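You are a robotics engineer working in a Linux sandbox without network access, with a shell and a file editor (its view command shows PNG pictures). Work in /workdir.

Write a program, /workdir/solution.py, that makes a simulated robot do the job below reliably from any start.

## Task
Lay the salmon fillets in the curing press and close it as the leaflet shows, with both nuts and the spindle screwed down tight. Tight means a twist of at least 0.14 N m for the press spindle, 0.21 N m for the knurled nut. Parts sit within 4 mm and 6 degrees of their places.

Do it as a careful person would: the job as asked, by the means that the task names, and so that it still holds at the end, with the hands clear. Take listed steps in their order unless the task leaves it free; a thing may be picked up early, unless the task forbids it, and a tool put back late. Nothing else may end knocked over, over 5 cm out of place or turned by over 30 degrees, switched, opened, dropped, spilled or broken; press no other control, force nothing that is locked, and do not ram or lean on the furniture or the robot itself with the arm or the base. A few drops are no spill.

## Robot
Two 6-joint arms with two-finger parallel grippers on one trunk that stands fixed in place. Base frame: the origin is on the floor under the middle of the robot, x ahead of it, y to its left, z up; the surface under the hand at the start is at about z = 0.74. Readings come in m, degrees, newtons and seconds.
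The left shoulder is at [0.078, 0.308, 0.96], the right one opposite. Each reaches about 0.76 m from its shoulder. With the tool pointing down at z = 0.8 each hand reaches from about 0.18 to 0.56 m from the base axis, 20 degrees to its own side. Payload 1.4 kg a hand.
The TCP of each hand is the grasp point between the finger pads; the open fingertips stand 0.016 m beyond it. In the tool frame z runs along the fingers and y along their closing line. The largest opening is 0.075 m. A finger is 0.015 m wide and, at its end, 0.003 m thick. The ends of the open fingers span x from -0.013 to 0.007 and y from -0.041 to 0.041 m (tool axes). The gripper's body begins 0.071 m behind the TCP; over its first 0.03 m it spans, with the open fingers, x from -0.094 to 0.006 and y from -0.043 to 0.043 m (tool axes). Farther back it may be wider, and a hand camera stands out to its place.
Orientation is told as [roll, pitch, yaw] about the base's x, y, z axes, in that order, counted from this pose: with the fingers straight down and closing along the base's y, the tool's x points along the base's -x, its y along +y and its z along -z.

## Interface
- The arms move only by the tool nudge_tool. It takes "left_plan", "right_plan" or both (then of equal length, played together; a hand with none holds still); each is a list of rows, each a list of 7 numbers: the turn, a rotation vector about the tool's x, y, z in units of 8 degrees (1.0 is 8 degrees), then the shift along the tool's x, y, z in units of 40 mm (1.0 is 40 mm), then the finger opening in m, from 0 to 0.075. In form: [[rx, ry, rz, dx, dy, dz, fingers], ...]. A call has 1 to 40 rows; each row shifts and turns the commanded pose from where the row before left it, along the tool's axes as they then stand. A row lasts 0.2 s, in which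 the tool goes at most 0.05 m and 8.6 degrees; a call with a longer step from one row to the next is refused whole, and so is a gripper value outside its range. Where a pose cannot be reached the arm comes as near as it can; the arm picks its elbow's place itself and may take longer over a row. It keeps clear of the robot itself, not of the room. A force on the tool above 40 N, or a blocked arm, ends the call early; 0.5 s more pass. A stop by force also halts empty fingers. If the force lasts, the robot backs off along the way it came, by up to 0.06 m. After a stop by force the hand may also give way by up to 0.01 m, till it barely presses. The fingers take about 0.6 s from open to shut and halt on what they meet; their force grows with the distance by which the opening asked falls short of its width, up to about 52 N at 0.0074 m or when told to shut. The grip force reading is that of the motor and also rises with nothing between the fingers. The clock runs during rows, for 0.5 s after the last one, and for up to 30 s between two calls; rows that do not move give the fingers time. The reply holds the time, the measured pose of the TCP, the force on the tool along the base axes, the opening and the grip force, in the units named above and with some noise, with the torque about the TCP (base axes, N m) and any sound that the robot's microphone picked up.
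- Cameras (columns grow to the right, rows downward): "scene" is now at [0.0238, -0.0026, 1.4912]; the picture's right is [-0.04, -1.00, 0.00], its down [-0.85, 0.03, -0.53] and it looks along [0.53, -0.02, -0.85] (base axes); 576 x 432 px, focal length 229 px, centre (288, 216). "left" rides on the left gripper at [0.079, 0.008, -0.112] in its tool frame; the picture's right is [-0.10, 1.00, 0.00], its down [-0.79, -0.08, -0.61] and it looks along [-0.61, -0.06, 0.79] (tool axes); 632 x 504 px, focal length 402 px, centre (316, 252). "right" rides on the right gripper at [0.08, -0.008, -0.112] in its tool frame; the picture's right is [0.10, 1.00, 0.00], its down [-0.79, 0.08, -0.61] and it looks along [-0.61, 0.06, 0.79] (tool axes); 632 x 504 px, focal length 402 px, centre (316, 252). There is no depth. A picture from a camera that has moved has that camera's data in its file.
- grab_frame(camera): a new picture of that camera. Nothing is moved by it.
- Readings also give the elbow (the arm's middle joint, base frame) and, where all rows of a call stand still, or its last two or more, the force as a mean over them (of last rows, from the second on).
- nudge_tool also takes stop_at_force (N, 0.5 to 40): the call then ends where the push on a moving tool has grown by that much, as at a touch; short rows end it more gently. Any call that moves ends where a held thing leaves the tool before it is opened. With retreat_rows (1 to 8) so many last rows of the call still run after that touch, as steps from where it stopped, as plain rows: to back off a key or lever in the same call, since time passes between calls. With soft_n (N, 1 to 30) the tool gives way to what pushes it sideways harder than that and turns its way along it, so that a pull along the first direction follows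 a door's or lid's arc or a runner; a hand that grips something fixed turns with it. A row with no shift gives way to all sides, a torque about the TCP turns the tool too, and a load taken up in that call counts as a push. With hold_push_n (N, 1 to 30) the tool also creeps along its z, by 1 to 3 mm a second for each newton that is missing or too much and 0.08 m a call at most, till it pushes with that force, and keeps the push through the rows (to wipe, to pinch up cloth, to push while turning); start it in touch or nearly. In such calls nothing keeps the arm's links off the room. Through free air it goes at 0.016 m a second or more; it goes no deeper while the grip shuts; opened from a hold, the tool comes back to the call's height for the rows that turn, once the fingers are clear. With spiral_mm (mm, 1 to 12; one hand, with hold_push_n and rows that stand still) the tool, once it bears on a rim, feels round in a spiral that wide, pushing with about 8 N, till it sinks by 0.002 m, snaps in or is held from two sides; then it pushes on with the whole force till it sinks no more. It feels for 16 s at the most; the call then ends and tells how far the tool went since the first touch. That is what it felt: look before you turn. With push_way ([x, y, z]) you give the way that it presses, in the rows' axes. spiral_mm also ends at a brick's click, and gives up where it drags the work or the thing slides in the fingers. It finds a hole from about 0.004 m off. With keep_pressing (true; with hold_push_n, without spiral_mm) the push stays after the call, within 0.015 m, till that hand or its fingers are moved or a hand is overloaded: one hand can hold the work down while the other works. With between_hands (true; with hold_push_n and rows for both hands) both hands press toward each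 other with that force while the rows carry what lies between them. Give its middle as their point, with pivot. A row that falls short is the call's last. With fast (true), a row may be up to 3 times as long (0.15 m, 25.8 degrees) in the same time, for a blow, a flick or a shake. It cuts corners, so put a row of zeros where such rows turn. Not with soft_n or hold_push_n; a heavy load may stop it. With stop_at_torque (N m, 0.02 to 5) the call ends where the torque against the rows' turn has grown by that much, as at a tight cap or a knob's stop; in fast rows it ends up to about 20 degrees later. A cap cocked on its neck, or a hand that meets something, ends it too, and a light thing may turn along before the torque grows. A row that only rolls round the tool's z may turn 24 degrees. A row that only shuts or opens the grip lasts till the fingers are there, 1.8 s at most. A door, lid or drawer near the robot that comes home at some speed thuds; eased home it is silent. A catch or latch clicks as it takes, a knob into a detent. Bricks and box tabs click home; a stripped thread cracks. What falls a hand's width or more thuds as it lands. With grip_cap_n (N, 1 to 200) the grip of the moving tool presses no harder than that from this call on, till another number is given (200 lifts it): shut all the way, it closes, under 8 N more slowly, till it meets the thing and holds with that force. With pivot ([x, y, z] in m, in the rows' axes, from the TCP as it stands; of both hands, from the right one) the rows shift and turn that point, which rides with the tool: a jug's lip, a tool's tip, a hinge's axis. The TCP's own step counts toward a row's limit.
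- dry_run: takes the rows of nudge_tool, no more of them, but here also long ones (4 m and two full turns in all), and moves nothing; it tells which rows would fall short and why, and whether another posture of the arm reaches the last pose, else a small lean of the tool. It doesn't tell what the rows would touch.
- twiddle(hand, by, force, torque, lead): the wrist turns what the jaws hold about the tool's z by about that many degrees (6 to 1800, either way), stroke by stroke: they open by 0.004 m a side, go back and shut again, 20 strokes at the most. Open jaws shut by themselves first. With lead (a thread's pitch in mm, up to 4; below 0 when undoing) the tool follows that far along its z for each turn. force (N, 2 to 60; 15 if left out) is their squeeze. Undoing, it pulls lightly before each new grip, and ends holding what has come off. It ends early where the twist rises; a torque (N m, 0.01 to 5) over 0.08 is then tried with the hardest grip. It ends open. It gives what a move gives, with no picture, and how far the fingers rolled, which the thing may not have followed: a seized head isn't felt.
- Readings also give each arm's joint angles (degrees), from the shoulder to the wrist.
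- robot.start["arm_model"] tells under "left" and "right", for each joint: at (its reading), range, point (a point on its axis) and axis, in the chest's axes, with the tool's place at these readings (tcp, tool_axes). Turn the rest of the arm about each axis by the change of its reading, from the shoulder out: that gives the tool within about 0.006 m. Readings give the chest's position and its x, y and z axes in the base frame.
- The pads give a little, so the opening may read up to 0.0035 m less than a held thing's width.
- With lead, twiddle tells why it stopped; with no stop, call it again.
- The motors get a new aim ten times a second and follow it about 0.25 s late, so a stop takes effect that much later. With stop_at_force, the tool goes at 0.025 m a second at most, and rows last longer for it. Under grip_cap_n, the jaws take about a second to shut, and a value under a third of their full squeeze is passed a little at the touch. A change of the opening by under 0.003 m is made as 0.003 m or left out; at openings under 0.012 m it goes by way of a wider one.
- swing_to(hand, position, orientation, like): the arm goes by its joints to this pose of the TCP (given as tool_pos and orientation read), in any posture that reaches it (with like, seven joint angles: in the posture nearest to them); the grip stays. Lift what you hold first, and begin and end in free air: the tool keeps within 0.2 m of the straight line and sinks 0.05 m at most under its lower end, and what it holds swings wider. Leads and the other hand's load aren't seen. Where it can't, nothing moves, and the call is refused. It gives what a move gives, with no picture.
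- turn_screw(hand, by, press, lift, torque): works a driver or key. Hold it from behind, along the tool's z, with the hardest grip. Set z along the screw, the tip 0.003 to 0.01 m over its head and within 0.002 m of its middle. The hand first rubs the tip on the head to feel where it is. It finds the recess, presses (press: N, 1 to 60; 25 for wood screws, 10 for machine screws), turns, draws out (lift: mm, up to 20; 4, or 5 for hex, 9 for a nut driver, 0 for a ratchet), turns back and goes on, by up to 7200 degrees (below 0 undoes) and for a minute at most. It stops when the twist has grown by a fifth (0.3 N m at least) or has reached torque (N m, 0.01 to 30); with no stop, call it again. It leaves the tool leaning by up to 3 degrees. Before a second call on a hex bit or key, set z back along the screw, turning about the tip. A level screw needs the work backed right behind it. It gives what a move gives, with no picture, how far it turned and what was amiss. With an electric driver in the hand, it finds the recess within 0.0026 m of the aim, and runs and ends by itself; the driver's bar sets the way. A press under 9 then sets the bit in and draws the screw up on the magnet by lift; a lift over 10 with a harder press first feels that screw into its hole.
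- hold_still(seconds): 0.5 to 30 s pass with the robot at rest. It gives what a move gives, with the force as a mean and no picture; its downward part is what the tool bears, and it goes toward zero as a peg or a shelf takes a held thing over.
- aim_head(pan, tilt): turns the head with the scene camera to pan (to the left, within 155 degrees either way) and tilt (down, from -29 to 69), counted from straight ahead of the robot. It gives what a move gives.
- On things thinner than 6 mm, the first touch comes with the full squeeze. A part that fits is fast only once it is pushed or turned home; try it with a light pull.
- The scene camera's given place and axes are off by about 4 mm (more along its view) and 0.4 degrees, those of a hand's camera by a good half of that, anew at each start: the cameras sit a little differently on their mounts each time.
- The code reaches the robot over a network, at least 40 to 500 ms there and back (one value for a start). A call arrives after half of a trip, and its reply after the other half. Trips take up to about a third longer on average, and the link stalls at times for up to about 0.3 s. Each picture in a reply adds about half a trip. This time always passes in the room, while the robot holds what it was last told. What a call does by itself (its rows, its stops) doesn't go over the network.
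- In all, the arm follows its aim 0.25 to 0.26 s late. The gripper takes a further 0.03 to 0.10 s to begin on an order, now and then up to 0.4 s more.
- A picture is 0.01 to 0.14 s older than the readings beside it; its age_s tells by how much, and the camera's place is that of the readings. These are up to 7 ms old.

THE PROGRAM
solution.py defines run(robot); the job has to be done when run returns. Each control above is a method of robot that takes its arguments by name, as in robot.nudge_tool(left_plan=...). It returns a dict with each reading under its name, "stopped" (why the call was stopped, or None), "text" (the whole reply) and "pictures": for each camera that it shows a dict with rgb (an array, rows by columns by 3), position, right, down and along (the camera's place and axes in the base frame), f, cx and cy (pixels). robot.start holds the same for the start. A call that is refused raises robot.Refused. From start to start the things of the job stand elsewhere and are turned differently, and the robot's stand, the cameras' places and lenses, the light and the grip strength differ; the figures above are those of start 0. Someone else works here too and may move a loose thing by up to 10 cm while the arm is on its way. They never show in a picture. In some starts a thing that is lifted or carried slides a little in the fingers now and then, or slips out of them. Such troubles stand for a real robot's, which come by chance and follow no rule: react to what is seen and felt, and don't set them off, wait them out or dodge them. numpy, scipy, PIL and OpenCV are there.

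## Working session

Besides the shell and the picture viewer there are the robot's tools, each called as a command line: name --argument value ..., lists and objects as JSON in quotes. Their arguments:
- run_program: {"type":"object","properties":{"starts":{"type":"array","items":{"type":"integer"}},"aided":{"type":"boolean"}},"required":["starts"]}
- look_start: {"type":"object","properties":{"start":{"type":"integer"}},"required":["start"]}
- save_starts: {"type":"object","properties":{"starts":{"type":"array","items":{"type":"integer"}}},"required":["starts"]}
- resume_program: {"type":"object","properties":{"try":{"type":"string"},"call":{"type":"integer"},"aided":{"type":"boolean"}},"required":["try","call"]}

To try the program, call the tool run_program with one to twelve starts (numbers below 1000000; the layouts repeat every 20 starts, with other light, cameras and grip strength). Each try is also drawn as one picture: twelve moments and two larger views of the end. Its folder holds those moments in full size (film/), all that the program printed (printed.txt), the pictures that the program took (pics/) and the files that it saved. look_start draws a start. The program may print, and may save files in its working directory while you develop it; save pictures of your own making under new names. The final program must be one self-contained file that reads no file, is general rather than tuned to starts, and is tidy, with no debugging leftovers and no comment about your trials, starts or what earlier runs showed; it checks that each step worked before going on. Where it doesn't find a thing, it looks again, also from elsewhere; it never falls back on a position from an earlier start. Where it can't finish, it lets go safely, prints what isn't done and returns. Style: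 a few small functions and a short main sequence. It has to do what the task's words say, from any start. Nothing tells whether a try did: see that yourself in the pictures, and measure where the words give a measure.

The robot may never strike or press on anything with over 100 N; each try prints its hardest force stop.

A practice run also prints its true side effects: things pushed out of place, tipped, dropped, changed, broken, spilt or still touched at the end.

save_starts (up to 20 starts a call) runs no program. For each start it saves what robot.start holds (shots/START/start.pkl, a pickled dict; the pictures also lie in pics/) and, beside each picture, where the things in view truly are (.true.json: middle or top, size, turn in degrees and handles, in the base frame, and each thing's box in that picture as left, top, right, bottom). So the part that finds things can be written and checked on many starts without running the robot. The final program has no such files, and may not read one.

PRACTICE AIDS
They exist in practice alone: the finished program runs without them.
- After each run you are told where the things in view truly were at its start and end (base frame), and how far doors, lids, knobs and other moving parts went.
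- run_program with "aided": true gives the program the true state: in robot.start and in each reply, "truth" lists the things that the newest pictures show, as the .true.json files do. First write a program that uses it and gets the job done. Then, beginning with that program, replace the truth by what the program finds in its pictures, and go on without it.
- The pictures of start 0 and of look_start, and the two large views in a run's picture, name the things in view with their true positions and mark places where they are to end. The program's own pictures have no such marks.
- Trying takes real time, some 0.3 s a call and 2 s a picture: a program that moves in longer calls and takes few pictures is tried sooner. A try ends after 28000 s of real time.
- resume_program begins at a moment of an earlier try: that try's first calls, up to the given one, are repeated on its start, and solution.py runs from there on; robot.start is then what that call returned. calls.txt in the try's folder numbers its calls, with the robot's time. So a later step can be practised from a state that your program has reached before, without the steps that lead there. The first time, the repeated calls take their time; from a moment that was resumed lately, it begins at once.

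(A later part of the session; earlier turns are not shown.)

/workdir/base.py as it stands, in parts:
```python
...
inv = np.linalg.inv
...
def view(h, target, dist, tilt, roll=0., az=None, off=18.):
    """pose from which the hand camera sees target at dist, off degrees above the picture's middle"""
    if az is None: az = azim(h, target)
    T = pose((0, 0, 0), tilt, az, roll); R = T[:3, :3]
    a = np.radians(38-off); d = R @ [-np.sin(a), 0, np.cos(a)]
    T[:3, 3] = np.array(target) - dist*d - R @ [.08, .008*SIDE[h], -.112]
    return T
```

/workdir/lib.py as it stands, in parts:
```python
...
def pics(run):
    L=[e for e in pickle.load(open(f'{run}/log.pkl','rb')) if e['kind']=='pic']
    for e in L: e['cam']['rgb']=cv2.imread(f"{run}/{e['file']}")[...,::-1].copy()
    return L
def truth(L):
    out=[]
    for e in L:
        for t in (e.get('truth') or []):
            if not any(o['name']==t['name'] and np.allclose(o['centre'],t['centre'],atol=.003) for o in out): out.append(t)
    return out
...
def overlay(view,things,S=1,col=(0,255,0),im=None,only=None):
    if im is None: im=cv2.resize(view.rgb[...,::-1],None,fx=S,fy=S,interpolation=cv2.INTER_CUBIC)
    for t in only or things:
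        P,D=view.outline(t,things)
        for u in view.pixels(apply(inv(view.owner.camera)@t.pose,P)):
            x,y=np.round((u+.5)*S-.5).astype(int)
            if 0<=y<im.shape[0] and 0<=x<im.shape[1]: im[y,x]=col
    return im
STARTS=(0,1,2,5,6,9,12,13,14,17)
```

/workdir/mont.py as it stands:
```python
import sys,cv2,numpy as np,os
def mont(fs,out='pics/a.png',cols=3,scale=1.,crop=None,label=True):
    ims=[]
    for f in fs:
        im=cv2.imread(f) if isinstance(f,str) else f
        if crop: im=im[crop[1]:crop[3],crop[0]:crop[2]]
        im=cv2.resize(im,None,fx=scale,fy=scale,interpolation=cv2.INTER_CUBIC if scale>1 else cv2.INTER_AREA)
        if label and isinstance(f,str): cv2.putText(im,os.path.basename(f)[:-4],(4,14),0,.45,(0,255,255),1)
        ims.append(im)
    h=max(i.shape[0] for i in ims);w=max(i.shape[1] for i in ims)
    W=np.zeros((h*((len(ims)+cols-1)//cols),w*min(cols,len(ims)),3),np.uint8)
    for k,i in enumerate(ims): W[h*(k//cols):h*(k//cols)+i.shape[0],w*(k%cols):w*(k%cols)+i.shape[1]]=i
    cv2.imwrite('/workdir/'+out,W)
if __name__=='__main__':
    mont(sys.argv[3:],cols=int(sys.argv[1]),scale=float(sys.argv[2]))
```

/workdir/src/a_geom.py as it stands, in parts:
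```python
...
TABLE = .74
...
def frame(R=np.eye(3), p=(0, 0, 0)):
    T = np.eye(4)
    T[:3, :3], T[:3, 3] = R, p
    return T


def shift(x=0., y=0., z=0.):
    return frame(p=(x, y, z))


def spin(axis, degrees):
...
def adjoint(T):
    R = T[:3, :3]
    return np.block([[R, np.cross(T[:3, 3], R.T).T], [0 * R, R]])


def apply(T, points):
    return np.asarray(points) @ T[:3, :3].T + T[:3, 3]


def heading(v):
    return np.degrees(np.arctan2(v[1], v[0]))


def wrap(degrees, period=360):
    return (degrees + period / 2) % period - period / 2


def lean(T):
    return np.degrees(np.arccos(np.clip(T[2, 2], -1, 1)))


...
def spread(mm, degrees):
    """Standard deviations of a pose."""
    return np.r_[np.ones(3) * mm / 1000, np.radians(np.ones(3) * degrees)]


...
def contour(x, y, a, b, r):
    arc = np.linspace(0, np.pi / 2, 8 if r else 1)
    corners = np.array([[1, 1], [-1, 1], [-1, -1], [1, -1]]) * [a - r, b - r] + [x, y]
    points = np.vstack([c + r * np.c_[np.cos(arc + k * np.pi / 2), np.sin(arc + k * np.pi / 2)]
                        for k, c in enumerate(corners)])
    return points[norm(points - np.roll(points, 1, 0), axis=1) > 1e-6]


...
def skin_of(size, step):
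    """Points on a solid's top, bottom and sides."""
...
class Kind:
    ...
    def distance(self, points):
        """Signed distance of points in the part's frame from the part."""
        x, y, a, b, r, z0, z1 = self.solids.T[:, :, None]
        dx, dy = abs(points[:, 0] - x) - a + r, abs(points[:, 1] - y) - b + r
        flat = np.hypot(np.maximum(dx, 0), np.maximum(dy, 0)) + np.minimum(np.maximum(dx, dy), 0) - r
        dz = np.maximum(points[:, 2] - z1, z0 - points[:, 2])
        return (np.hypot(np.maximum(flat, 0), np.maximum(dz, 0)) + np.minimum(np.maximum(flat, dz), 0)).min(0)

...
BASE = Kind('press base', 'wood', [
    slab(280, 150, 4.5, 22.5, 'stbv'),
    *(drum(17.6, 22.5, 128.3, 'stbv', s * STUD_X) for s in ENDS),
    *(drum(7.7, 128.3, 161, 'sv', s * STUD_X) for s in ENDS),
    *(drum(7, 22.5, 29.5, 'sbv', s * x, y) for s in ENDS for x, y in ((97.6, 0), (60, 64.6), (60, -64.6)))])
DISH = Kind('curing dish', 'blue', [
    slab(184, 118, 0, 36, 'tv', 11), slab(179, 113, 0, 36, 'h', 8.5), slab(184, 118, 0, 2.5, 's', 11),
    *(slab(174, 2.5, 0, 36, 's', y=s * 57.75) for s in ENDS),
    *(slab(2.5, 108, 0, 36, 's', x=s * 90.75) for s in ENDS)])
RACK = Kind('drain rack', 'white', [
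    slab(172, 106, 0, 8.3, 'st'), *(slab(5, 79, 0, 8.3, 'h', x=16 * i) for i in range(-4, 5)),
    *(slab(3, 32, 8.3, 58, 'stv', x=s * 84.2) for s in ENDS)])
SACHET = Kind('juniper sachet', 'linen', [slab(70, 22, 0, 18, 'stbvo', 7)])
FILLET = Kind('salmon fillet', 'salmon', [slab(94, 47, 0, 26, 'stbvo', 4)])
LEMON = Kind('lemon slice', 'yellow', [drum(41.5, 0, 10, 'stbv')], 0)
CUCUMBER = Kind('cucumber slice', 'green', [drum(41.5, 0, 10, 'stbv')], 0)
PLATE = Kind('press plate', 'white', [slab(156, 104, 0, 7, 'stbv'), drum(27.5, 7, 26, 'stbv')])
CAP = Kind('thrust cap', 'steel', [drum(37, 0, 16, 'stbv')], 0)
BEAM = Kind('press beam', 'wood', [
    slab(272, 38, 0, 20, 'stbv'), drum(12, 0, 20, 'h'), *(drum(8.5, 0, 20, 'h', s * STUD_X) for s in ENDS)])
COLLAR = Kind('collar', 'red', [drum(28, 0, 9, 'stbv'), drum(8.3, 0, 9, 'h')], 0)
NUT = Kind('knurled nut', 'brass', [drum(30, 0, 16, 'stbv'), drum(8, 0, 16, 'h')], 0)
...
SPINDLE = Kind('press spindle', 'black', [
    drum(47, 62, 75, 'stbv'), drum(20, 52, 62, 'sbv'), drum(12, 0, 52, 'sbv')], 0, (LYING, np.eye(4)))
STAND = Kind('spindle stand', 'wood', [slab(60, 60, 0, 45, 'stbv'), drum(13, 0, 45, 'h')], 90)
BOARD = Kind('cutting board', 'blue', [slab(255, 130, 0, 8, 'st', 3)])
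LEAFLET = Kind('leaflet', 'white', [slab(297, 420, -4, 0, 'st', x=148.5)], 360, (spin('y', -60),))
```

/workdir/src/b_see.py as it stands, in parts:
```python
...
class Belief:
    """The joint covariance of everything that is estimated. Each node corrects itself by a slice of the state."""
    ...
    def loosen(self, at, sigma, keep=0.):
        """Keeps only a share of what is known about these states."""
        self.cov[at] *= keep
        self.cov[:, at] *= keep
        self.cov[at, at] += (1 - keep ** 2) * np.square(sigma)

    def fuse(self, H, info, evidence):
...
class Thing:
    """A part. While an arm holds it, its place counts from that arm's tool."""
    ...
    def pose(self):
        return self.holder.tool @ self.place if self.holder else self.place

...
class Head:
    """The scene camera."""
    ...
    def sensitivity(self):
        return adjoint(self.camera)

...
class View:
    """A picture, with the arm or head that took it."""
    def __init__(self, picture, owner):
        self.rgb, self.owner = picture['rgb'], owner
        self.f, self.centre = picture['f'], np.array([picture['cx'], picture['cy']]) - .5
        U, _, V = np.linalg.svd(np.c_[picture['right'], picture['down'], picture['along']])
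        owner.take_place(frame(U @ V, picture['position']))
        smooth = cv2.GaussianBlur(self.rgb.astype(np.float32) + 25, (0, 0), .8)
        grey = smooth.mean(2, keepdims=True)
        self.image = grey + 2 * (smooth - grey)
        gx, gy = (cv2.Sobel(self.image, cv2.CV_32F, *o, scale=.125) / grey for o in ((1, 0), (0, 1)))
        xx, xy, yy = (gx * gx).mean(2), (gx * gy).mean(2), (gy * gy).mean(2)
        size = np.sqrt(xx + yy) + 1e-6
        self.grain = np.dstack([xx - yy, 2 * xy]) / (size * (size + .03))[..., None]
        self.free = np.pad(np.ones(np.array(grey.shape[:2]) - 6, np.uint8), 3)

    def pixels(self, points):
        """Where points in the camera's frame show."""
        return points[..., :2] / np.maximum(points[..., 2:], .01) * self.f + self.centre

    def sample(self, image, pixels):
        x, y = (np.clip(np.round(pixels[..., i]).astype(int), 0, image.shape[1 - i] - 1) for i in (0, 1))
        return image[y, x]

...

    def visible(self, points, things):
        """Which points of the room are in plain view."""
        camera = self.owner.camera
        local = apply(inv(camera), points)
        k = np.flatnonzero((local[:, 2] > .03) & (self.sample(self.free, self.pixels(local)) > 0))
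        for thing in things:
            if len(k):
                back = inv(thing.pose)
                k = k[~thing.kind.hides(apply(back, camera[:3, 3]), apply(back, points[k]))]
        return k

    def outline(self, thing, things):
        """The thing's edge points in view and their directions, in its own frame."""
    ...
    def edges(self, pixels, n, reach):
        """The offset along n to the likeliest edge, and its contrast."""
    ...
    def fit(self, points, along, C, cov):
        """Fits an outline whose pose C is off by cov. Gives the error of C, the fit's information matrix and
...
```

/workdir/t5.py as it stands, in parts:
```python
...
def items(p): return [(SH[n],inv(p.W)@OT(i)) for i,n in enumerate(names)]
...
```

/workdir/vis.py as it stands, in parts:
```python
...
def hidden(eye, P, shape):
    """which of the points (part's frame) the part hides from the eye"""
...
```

View /workdir/pics/a.png

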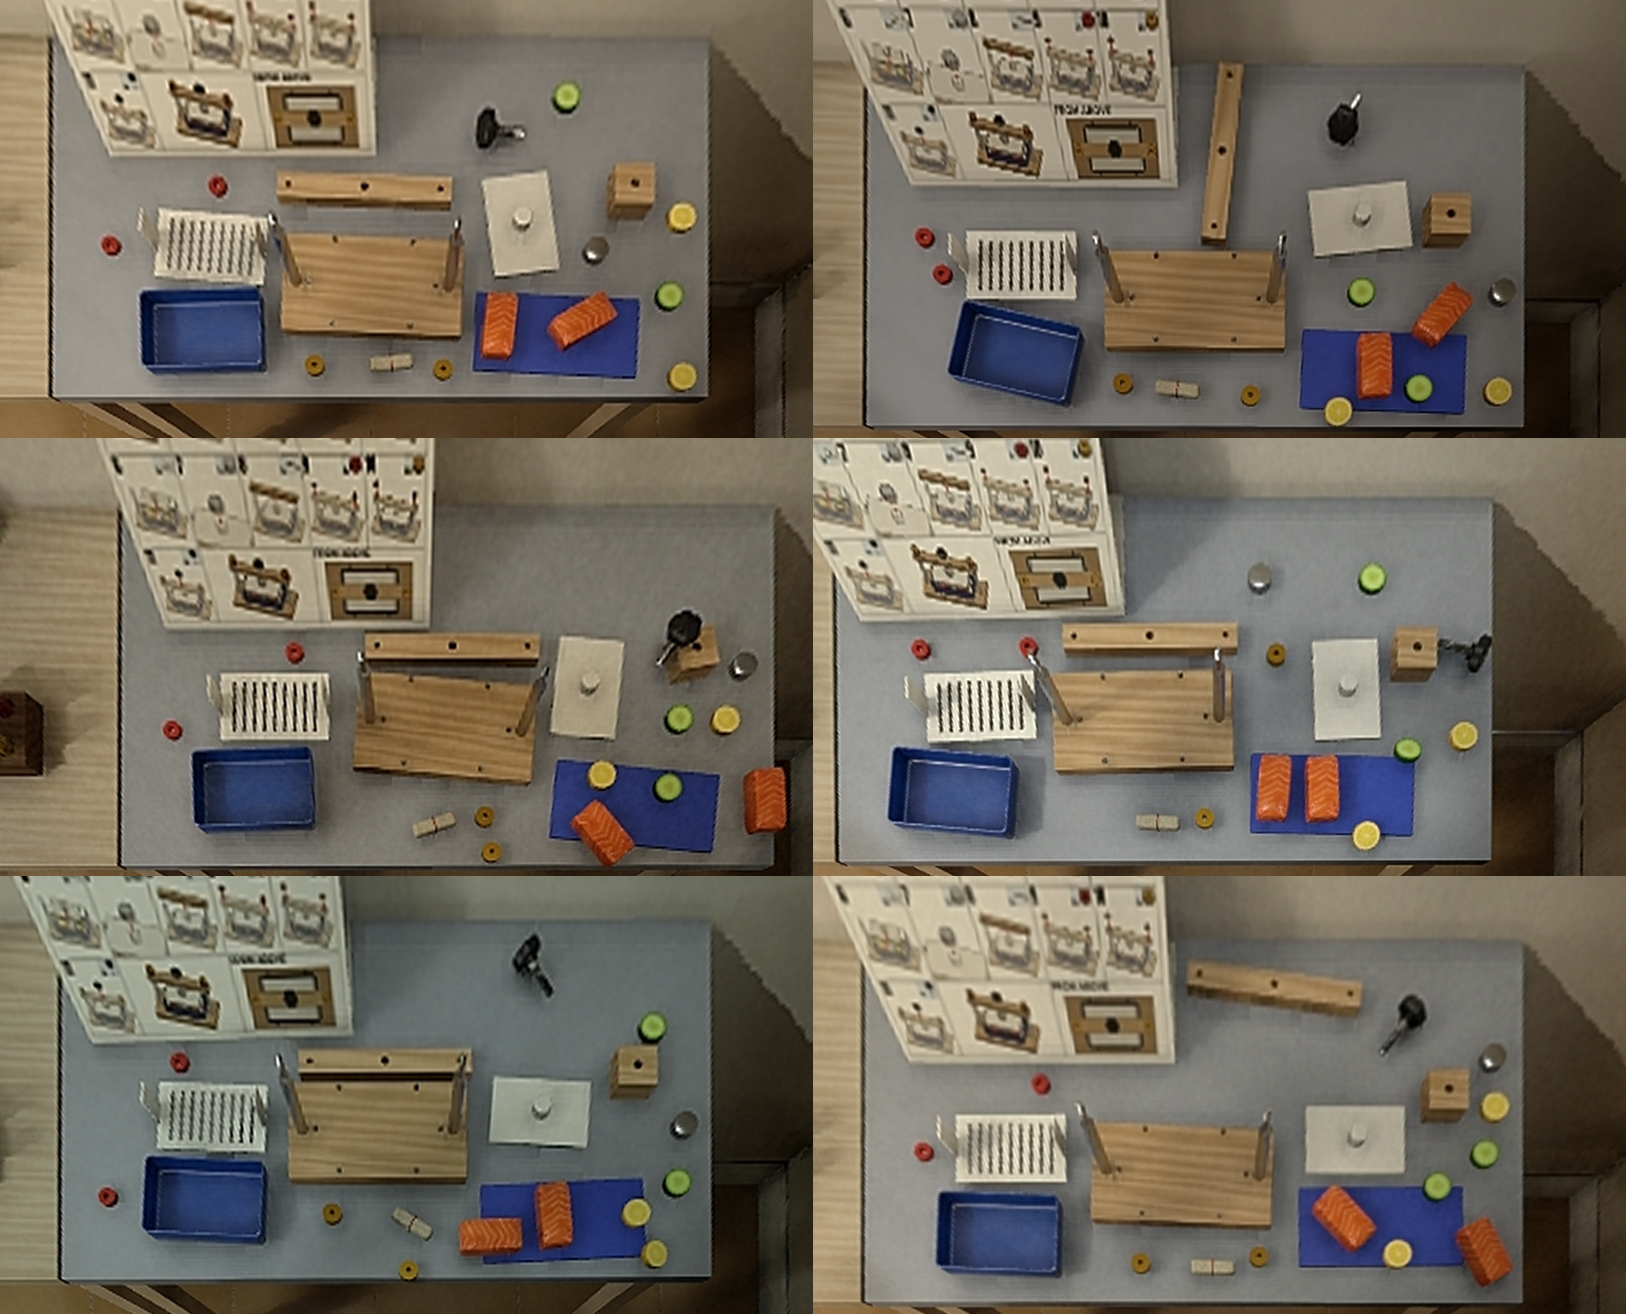

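```bash
cd /workdir && cat >> lib.py <<'E'
KINDS={k.name:k for k in list(globals().values()) if isinstance(k,Kind)}; KINDS['spindle block']=STAND
def true_place(t):
    k=KINDS[t['name']]; yaw=t['yaw']+(90 if k in (FILLET,SACHET) else 0)
    if k is SPINDLE: return None
    return shift(*t['centre'][:2],t['centre'][2]-t['size'][2]/2)@spin('z',yaw)
E
python3 - <<'E'
from lib import *
from collections import defaultdict
D=defaultdict(list)
for s in STARTS:
    L=pics(f'runs/007_start{s}'); v=View(L[2]['cam'],Head()); T=truth(L)
    if s==5: print([t for t in T if 'block' in t['name']])
    lg=np.log(v.rgb.astype(np.float32)+8); F=np.dstack([lg[...,0]-lg[...,1],lg[...,2]-lg[...,1],lg[...,1]])
    g=np.array([(x,y,.74) for x in np.arange(.32,.8,.01) for y in np.arange(-.45,.45,.01)]); Ft=v.sample(F,v.pixels(apply(inv(v.owner.camera),g))); w=np.median(Ft,0); print(s,w)
    D['table'].append(Ft-w)
    for t in T:
        P=true_place(t)
        if P is None: P=shift(*t['centre']); pts=np.array([(x,y,0) for x in np.arange(-.03,.03,.003) for y in np.arange(-.03,.03,.003)])
        else:
            x,y,a,b,r,z0,z1=KINDS[t['name']].body; pts=np.array([(x,y,z1) for x in np.linspace(-a,a,9)*.6 for y in np.linspace(-b,b,9)*.6])
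        D[t['name']].append(v.sample(F,v.pixels(apply(inv(v.owner.camera)@P,pts)))-w)
for k,l in D.items():
    a=np.vstack(l); print(f'{k:16s}',*(np.percentile(a[:,i],[10,25,50,75,90]).round(2) for i in range(3)))
E
```

```text
0 [ 0.0524 -0.08    4.8122]
1 [ 0.0421 -0.0508  4.654 ]
2 [ 0.0488 -0.1112  4.7622]
[{'name': 'spindle block', 'centre': [0.582, -0.3, 0.757], 'size': [0.06, 0.06, 0.034], 'yaw': -90.0, 'tilt': 0, 'foot_top_z': [0.74, 0.774]}]
5 [-0.007  -0.0218  4.8828]
6 [-0.0684 -0.02    4.7095]
9 [ 0.0206 -0.0574  4.804 ]
12 [ 0.0634 -0.0991  4.5951]
13 [ 0.0356 -0.0683  4.7875]
14 [ 0.0606 -0.077   4.7707]
17 [ 0.0394 -0.0981  4.6728]
table            [-0.11 -0.02  0.    0.07  0.2 ] [-0.36 -0.13  0.    0.03  0.35] [-0.62 -0.21  0.    0.11  0.36]
press base       [0.17 0.18 0.2  0.21 0.22] [-0.41 -0.38 -0.35 -0.32 -0.3 ] [-0.07 -0.02  0.03  0.09  0.13]
curing dish      [-0.33 -0.31 -0.27 -0.24 -0.19] [0.45 0.5  0.54 0.57 0.59] [-0.87 -0.62 -0.47 -0.41 -0.36]
drain rack       [-0.01  0.    0.01  0.03  0.04] [-0.16 -0.08 -0.05 -0.04 -0.02] [-0.35 -0.02  0.42  0.54  0.6 ]
salmon fillet    [0.59 0.64 0.7  0.76 0.81] [-0.99 -0.9  -0.78 -0.65 -0.56] [-0.53 -0.45 -0.34 -0.23 -0.13]
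lemon slice      [0.08 0.09 0.1  0.11 0.12] [-0.95 -0.89 -0.8  -0.63 -0.43] [0.15 0.21 0.3  0.35 0.4 ]
cucumber slice   [-0.17 -0.14 -0.12 -0.11 -0.1 ] [-0.81 -0.7  -0.62 -0.56 -0.48] [-0.06  0.25  0.32  0.38  0.44]
juniper sachet   [0.03 0.04 0.06 0.07 0.12] [-0.19 -0.17 -0.15 -0.13 -0.1 ] [-0.18  0.11  0.19  0.25  0.29]
press plate      [0.01 0.01 0.02 0.02 0.03] [-0.09 -0.08 -0.07 -0.06 -0.06] [0.29 0.32 0.35 0.38 0.41]
press beam       [0.14 0.16 0.17 0.19 0.21] [-0.37 -0.33 -0.3  -0.27 -0.22] [-0.04  0.07  0.14  0.2   0.23]
collar           [0.14 0.52 0.85 0.97 1.3 ] [-0.24 -0.17 -0.12 -0.03  0.02] [-1.44 -0.89 -0.71 -0.34  0.06]
press spindle    [-0.03 -0.02 -0.    0.03  0.12] [-0.18 -0.06 -0.    0.02  0.04] [-1.57 -1.   -0.41 -0.11  0.02]
knurled nut      [0.08 0.21 0.26 0.28 0.33] [-1.32 -1.14 -0.97 -0.62 -0.14] [-0.74 -0.3  -0.21 -0.09  0.  ]
thrust cap       [0.   0.02 0.05 0.07 0.09] [-0.18 -0.15 -0.11 -0.07 -0.01] [-0.54 -0.47 -0.37 -0.2  -0.02]
spindle block    [0.17 0.18 0.19 0.2  0.21] [-0.39 -0.37 -0.34 -0.31 -0.29] [-0.07 -0.02  0.02  0.08  0.13]
```

```bash
cd /workdir && sed -i "s/STAND = Kind('spindle stand', 'wood', \[slab(60, 60, 0, 45, 'stbv'), drum(13, 0, 45, 'h')\], 90)/BLOCK = Kind('spindle block', 'wood', [slab(60, 60, 0, 34, 'stbv'), drum(13, 0, 34, 'h')], 90)/; s/slab(255, 130, 0, 8, 'st', 3)/slab(260, 130, 0, 8, 'st', 3)/" src/a_geom.py && sed -i "s/; KINDS\['spindle block'\]=STAND//" lib.py && cat > src/d_world.py <<'E'


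# ---------------------------------------------------------------- finding and following the parts

# Mean and spread of log(R/G), log(B/G) and log(G), counted from the table's grey.
COLOURS = {
    'table': ((0, -.01, -.1), (.03, .05, .3)), 'wood': ((.19, -.34, 0), (.05, .09, .35)),
    'blue': ((-.27, .6, -.5), (.15, .25, .5)), 'white': ((.015, -.07, .38), (.04, .05, .16)),
    'salmon': ((.7, -.78, -.35), (.2, .22, .4)), 'yellow': ((.1, -.8, .25), (.06, .25, .22)),
    'green': ((-.14, -.63, .2), (.09, .2, .45)), 'linen': ((.06, -.16, .15), (.04, .05, .17)),
    'red': ((.95, -.1, -.8), (.3, .2, .5)), 'black': ((0, -.05, -1.4), (.1, .12, .45)),
    'brass': ((.3, -1.05, -.35), (.12, .3, .45)), 'steel': ((.05, -.11, -.35), (.04, .07, .3))}
TABLE_GRID = np.array([(x, y, TABLE) for x in np.arange(.26, .89, .004) for y in np.arange(-.62, .63, .004)])
LOOSE_ON_BOARD = (FILLET, LEMON, CUCUMBER, CAP, NUT, COLLAR, SACHET)


class World:
    """The parts as far as they are known."""

    def __init__(self, cameras):
        self.belief, self.things = Belief(), []
        for camera in cameras:
            self.belief.add(camera, camera.SIGMA)

    def of(self, kind):
        return [thing for thing in self.things if thing.kind is kind]

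    def ground(self, points, without=()):
        """The height of whatever lies topmost at these places."""
        z = np.full(len(points), TABLE)
        for thing in self.things:
            if thing not in without and not thing.holder and lean(thing.pose) < 30:
                local = apply(inv(thing.pose), points)
                for x, y, a, b, _, _, top in thing.kind.solids[thing.kind.solids[:, 2:4].min(1) > .012]:
                    inside = (abs(local[:, 0] - x) < a) & (abs(local[:, 1] - y) < b)
                    z[inside] = np.maximum(z[inside], thing.pose[2, 3] + top)
        return z

    def lay(self, thing, mm, degrees):
        """Takes the thing to be lying at about its place; it may lean where the ground under it is uneven."""
        x, y, a, b, r, _, _ = thing.kind.body
        ground = self.ground(apply(thing.place, np.c_[contour(x, y, a + .003, b + .003, r)][:, [0, 1, 1]] * [1, 1, 0]), [thing])
        uneven = np.ptp(ground) > .003 and thing.kind in LOOSE_ON_BOARD
        flat = .003 if uneven else .0005 if ground.max() > TABLE else .0002, .1 if uneven else .004
        if lean(thing.place) > 45:
            flat = .001, .03
        world_sigma = np.r_[mm / 1000, mm / 1000, flat[0], flat[1], flat[1], np.radians(degrees)]
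        A = adjoint(frame(thing.place[:3, :3].T))
        self.belief.loosen(thing.at, np.zeros(6))
        self.belief.cov[np.ix_(thing.at, thing.at)] = A @ np.diag(world_sigma ** 2) @ A.T

    def add(self, kind):
        thing = Thing(kind, shift(z=-1))
        self.belief.add(thing, np.ones(6))
        return thing

    def coupling(self, view, thing):
        """How the thing's pose in the camera depends on the state."""
        H = np.zeros((6, len(self.belief.cov)))
        A = adjoint(inv(thing.pose))
        H[:, thing.at] = np.eye(6)
        H[:, view.owner.at] -= A @ view.owner.sensitivity()
        if thing.holder:
            H[:, thing.holder.at] += A @ thing.holder.sensitivity()
        return H

    def tint(self, view, colour):
        """Each pixel's likelihood of having that colour."""
        if view.tints is None:
            shade = np.log(cv2.GaussianBlur(view.rgb, (0, 0), .5).astype(np.float32) + 8)
            shade = shade @ np.float32([[1, 0, 0], [-1, -1, 1], [0, 1, 0]])
            bare = TABLE_GRID[::23][(abs(TABLE_GRID[::23, :2] - [.56, 0]) < [.24, .45]).all(1)]
            bare = bare[view.visible(bare, self.things)]
            if view.owner.white is None or len(bare) > 250:
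                view.owner.white = np.median(view.sample(shade, view.pixels(apply(inv(view.owner.camera), bare))), 0)
            odds = {name: (1 + (((shade - view.owner.white - np.float32(mean)) / np.float32(sd)) ** 2).sum(2) / 6) ** -5
                    for name, (mean, sd) in COLOURS.items()}
            total = sum(odds.values()) + .003
            view.tints = {name: p / total for name, p in odds.items()}
        return view.tints[colour]

    def match(self, view, thing):
        """Fits the thing in the view. Gives how well it fits, and the update that the fit calls for."""
        points, along = view.outline(thing, self.things)
        if len(points) < 12:
            return None, None
        H, C = self.coupling(view, thing), inv(view.owner.camera) @ thing.pose
        error, info, evidence, share = view.fit(points, along, C, H @ self.belief.cov @ H.T + np.diag(spread(.1, .05) ** 2))
        ray = inv(C)[:3, 3]
        size = np.ptp(view.pixels(apply(C, points)), axis=0).max()
        floor = np.diag(spread(1, 1.5) ** 2 if thing.kind.edges[0, 13] else spread(.15, .08) ** 2)
        floor[:3, :3] += np.outer(ray, ray) * (.6 / size) ** 2
        damp = inv(np.eye(6) + info @ floor)
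        return share, (H, damp @ info, damp @ evidence)

    def measure(self, view, thing, least=.55):
        """Updates the belief from the thing's outline: True if it is there, False if not, None if it is hidden."""
        share, update = self.match(view, thing)
        if share is None:
            return None
        if share > least:
            self.belief.fuse(*update)
        return share > least

    def places(self, view, thing, near):
        """Poses at which the picture has the thing's colour and not round it, best first."""
        kind, back = thing.kind, inv(view.owner.camera)
        grid = TABLE_GRID if near is None else TABLE_GRID[norm(TABLE_GRID[:, :2] - near[:2], axis=1) < .15]
        grid = np.c_[grid[:, :2], self.ground(grid, [thing])]
        tint = View.blank(view, self.tint(view, kind.colour), [
            t for t in self.things if t is not thing and (t.kind.colour == kind.colour or t.kind is LEAFLET)])
        x, y, a, b, r, z0, z1 = kind.body
        middle = np.array([x, y, (z0 + z1) / 2])
        inner = kind.skin[np.linspace(0, len(kind.skin) - 1, 60).astype(int)]
        inner = middle + (inner - middle) * .75
        ring = skin_of((x, y, a + .008, b + .008, r + .008, z1, z1), max(a, b) / 3)
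        ring = ring[kind.distance(ring) > .006]
        found = []
        for rest in kind.rests:
            turns = np.arange(0, 360 if lean(rest) else kind.period or 1, np.clip(.7 / kind.radius, 4, 15))
            for turn in turns[abs(wrap(turns)) < 15] if kind is LEAFLET else turns:
                T = spin('z', turn) @ rest
                spots = grid[::1 + 2 * (kind.radius > .08)]

                def seen(points):
                    return view.sample(tint, view.pixels(apply(back, spots[:, None] + apply(T, points)))).mean(1)
                spots = spots[seen(inner[::12]) > .15]
                score = seen(inner) - seen(ring)
                found += [(score[i], shift(*spots[i]) @ T) for i in np.argsort(-score)[:150]]
        found.sort(key=lambda item: -item[0])
        best = []
        for score, T in found:
            if score > max(.12, .4 * found[0][0]) and len(best) < 8 and all(
                    norm(apply(T, middle) - apply(other, middle)) > .015 or
                    abs(wrap(heading(T[:3, 2 * (lean(T) > 0)]) - heading(other[:3, 2 * (lean(other) > 0)]), kind.period or 360)) > 25
                    for _, other in best):
                best.append((score, T))
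        return best

    def find(self, view, thing, near=None):
        """Searches the picture for the thing, anywhere or near a place."""
        before, trials = (thing.place, self.belief.cov.copy()), []
        for score, thing.place in self.places(view, thing, near):
            self.lay(thing, 4, 5)
            trials.append((score + 1.5 * (self.match(view, thing)[0] or 0), thing.place))
        self.trials = trials
        if trials and max(score for score, _ in trials) > 1.1:
            thing.place = max(trials, key=lambda trial: trial[0])[1]
            self.lay(thing, 4, 5)
            if self.measure(view, thing, .4):
                self.things += [thing] * (thing not in self.things)
                return True
        thing.place, self.belief.cov = before
        return False
E
python3 - <<'E'
import re
s=open('/workdir/src/b_see.py').read()
s=s.replace("self.rgb, self.owner = picture['rgb'], owner","self.rgb, self.owner, self.tints = picture['rgb'], owner, None")
s=s.replace('''    def visible(self''','''    def blank(self, image, things):
        """The image with the hand and these things wiped out."""
        image = image * self.free
        for thing in things:
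            local = apply(inv(self.owner.camera) @ thing.pose, skin_of(thing.kind.body, .02))
            if (local[:, 2] > .03).any():
                cv2.fillConvexPoly(image, cv2.convexHull(self.pixels(local[local[:, 2] > .03]).round().astype(np.int32)), 0)
        return image

    def visible(self''')
open('/workdir/src/b_see.py','w').write(s)
s=open('/workdir/src/d_world.py').read()
s=s.replace("View.blank(view, ","view.blank(")
open('/workdir/src/d_world.py','w').write(s)
E
cat > t11.py <<'E'
from lib import *
ORDER=[LEAFLET,BASE,BOARD,DISH,RACK,PLATE,BEAM,BLOCK,FILLET,FILLET,LEMON,LEMON,CUCUMBER,CUCUMBER,SACHET,COLLAR,COLLAR,NUT,NUT,SPINDLE,CAP]
ims=[]
for s in STARTS:
    L=pics(f'runs/007_start{s}'); T=truth(L); head=Head(); w=World([head]); v=View(L[2]['cam'],head); t0=time.time(); out=[]
    for k in ORDER:
        t=w.add(k); ok=w.find(v,t); sc=sorted([a for a,_ in w.trials])[::-1]+[0,0]
        d=min([norm(np.array(x['centre'][:2])-apply(t.pose,[0,0,k.height/2])[:2]) for x in T if x['name']==k.name] or [0])
        out.append(f"{k.name.split()[-1][:4]}{'' if ok else '!!'} {sc[0]:.1f}/{sc[1]:.1f}"+(f' ERR{d*1000:.0f}' if d>.012 else ''))
    print(s,round(time.time()-t0),' '.join(out))
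    ims.append(overlay(v,w.things,2)[200:600,180:920])
mont(ims[:6],cols=2)
E
python3 t11.py
```

```text
0 8 leaf 1.9/1.9 base 2.4/2.3 ERR29 boar 2.1/2.1 dish 1.7/1.6 ERR590 rack 1.4/1.3 ERR506 plat 1.9/1.8 ERR465 beam 2.2/2.1 ERR33 bloc 2.2/2.1 fill 2.4/2.2 ERR26 fill 2.2/2.0 ERR26 slic 2.1/2.0 ERR32 slic 2.0/0.0 ERR35 slic 2.3/2.1 ERR33 slic 2.3/1.4 ERR37 sach 2.0/1.7 ERR27 coll 2.5/2.3 ERR29 coll 2.3/0.0 ERR33 nut 2.4/2.4 ERR28 nut 2.3/0.6 ERR24 spin 1.9/1.8 ERR40 cap 1.8/1.8 ERR34
1 8 leaf 1.9/1.9 base 2.4/2.3 ERR40 boar 1.7/1.6 dish 1.5/1.4 ERR640 rack 1.5/1.4 ERR587 plat 1.9/1.8 ERR496 beam 2.3/2.3 ERR45 bloc 2.2/1.9 fill 2.5/2.4 ERR42 fill 2.4/2.3 ERR43 slic 2.3/2.3 ERR39 slic 2.3/0.0 ERR45 slic 2.4/2.2 ERR41 slic 2.2/0.0 ERR44 sach 2.0/1.6 ERR34 coll 2.4/2.3 ERR43 coll 2.1/1.4 ERR46 nut 2.4/2.4 nut 2.4/0.0 spin 2.3/2.1 ERR48 cap 2.1/1.3 ERR47
2 8 leaf 1.9/1.9 base 2.3/2.3 ERR42 boar 2.1/1.9 dish 1.8/1.7 ERR43 rack 1.4/1.3 ERR542 plat 1.9/1.7 ERR446 beam 2.1/2.0 ERR44 bloc 1.9/1.8 fill 2.4/2.1 ERR36 fill 2.2/2.1 ERR43 slic 2.3/2.1 ERR39 slic 2.1/0.0 ERR47 slic 2.3/2.2 ERR45 slic 2.2/0.0 ERR40 sach 1.7/1.4 ERR682 coll 2.5/2.4 ERR48 coll 2.3/1.4 ERR49 nut 2.4/2.3 nut 2.3/1.6 spin 2.0/2.0 ERR87 cap 1.8/1.6 ERR49
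5 10 leaf 1.8/1.8 base 2.4/2.3 ERR51 boar 2.1/2.1 dish 1.5/1.5 ERR614 rack!! 1.3/1.3 ERR637 plat 2.2/2.1 ERR50 beam 2.1/2.1 ERR57 bloc 2.2/2.0 ERR51 fill 2.4/2.4 ERR52 fill 2.4/2.3 ERR52 slic 2.4/2.2 ERR49 slic 2.2/0.0 ERR51 slic 2.4/1.9 ERR54 slic 1.8/1.2 ERR52 sach 1.8/1.7 ERR50 coll 2.2/2.2 ERR71 coll 2.2/0.9 ERR64 nut 2.3/2.2 ERR53 nut 2.2/0.7 ERR50 spin 1.8/1.7 ERR51 cap 2.0/1.5 ERR57
6 9 leaf 1.9/1.8 base 2.4/2.2 ERR48 boar 2.0/1.9 dish 1.6/1.3 ERR540 rack!! 1.4/1.3 ERR655 plat 2.2/2.1 ERR57 beam 2.2/2.1 ERR60 bloc 2.2/2.0 fill 2.4/2.4 ERR48 fill 2.4/2.2 ERR49 slic 2.2/1.2 ERR48 slic 2.4/1.4 ERR49 slic 2.1/1.8 ERR65 slic 1.9/0.0 ERR54 sach 2.1/1.4 ERR49 coll 2.2/2.2 ERR66 coll 2.3/1.1 ERR64 nut 2.4/2.2 ERR54 nut 2.2/1.0 ERR49 spin 1.7/1.6 ERR66 cap 2.1/1.5 ERR60
9 9 leaf 1.9/1.9 base 2.4/2.3 ERR35 boar 2.0/1.9 dish 1.5/1.4 ERR504 rack 2.1/1.3 ERR43 plat 2.1/2.1 ERR52 beam 2.1/2.0 ERR57 bloc 2.2/2.0 fill 2.4/2.2 ERR46 fill 2.2/2.1 ERR51 slic 2.4/1.9 ERR47 slic 1.9/0.0 ERR60 slic 1.9/1.9 ERR51 slic 2.0/1.5 ERR53 sach 2.0/1.3 ERR40 coll 2.5/2.4 ERR47 coll 2.4/1.5 ERR46 nut 2.3/2.2 nut 2.2/0.0 spin 1.7/1.6 ERR50 cap 2.1/1.5 ERR63
12 9 leaf 1.9/1.9 base 2.3/2.3 ERR49 boar 1.9/1.9 dish 1.3/1.1 ERR658 rack 1.4/1.3 ERR502 plat 1.9/1.9 ERR626 beam 2.2/2.0 ERR67 bloc 2.0/2.0 fill 2.4/2.4 ERR51 fill 2.4/2.0 ERR56 slic 2.4/2.3 ERR57 slic 2.3/1.7 ERR61 slic 2.4/2.3 ERR72 slic 2.2/1.1 ERR66 sach 2.0/1.8 ERR48 coll 2.4/1.1 ERR64 coll 1.3/1.1 ERR509 nut 2.1/2.1 nut 2.0/0.9 spin 1.7/1.7 ERR57 cap 1.8/1.5 ERR71
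13 9 leaf 1.9/1.9 base 2.4/2.3 ERR32 boar 2.2/2.0 dish 1.8/1.6 ERR28 rack 1.4/1.3 ERR551 plat 1.9/1.9 ERR561 beam 2.1/2.1 ERR25 bloc 2.2/2.1 fill 2.4/2.3 ERR17 fill 2.3/2.1 ERR26 slic 2.3/2.2 ERR19 slic 2.2/0.0 ERR14 slic 2.3/2.0 ERR15 slic 2.2/1.6 ERR16 sach 1.7/1.7 ERR20 coll 2.5/2.1 ERR29 coll 2.2/0.0 ERR32 nut 2.3/2.2 nut 2.2/0.0 spin 1.9/1.9 ERR25 cap 2.0/1.4 ERR17
14 8 leaf 1.9/1.9 base 2.3/2.3 ERR37 boar 2.1/2.0 dish 1.3/1.3 ERR483 rack!! 1.4/1.3 ERR561 plat 2.3/2.1 ERR34 beam 2.1/2.0 ERR35 bloc 2.2/2.1 fill 2.4/2.3 ERR32 fill 2.3/1.9 ERR35 slic 2.4/2.1 ERR38 slic 2.1/0.0 ERR38 slic 2.3/2.2 ERR21 slic 2.1/0.0 ERR41 sach 1.8/1.7 ERR27 coll 2.5/2.3 ERR39 coll 2.3/1.2 ERR35 nut 2.3/2.2 ERR31 nut 2.2/0.0 ERR354 spin 1.9/1.7 ERR34 cap 1.7/1.4 ERR41
17 9 leaf 1.9/1.9 base 2.3/2.3 ERR24 boar 2.0/1.8 dish 1.4/1.1 ERR712 rack!! 1.4/1.3 ERR626 plat 2.2/2.0 beam 2.2/2.1 ERR23 bloc 2.1/2.1 fill 2.5/2.3 ERR12 fill 2.2/2.1 ERR14 slic 2.3/2.1 ERR19 slic 2.1/0.0 slic 2.3/2.2 ERR16 slic 2.2/0.0 ERR16 sach 1.9/1.8 ERR26 coll 2.4/2.3 ERR33 coll 2.3/0.0 ERR27 nut 2.4/2.4 ERR143 nut 2.4/0.0 ERR21 spin 1.6/1.4 cap 2.0/1.9
```

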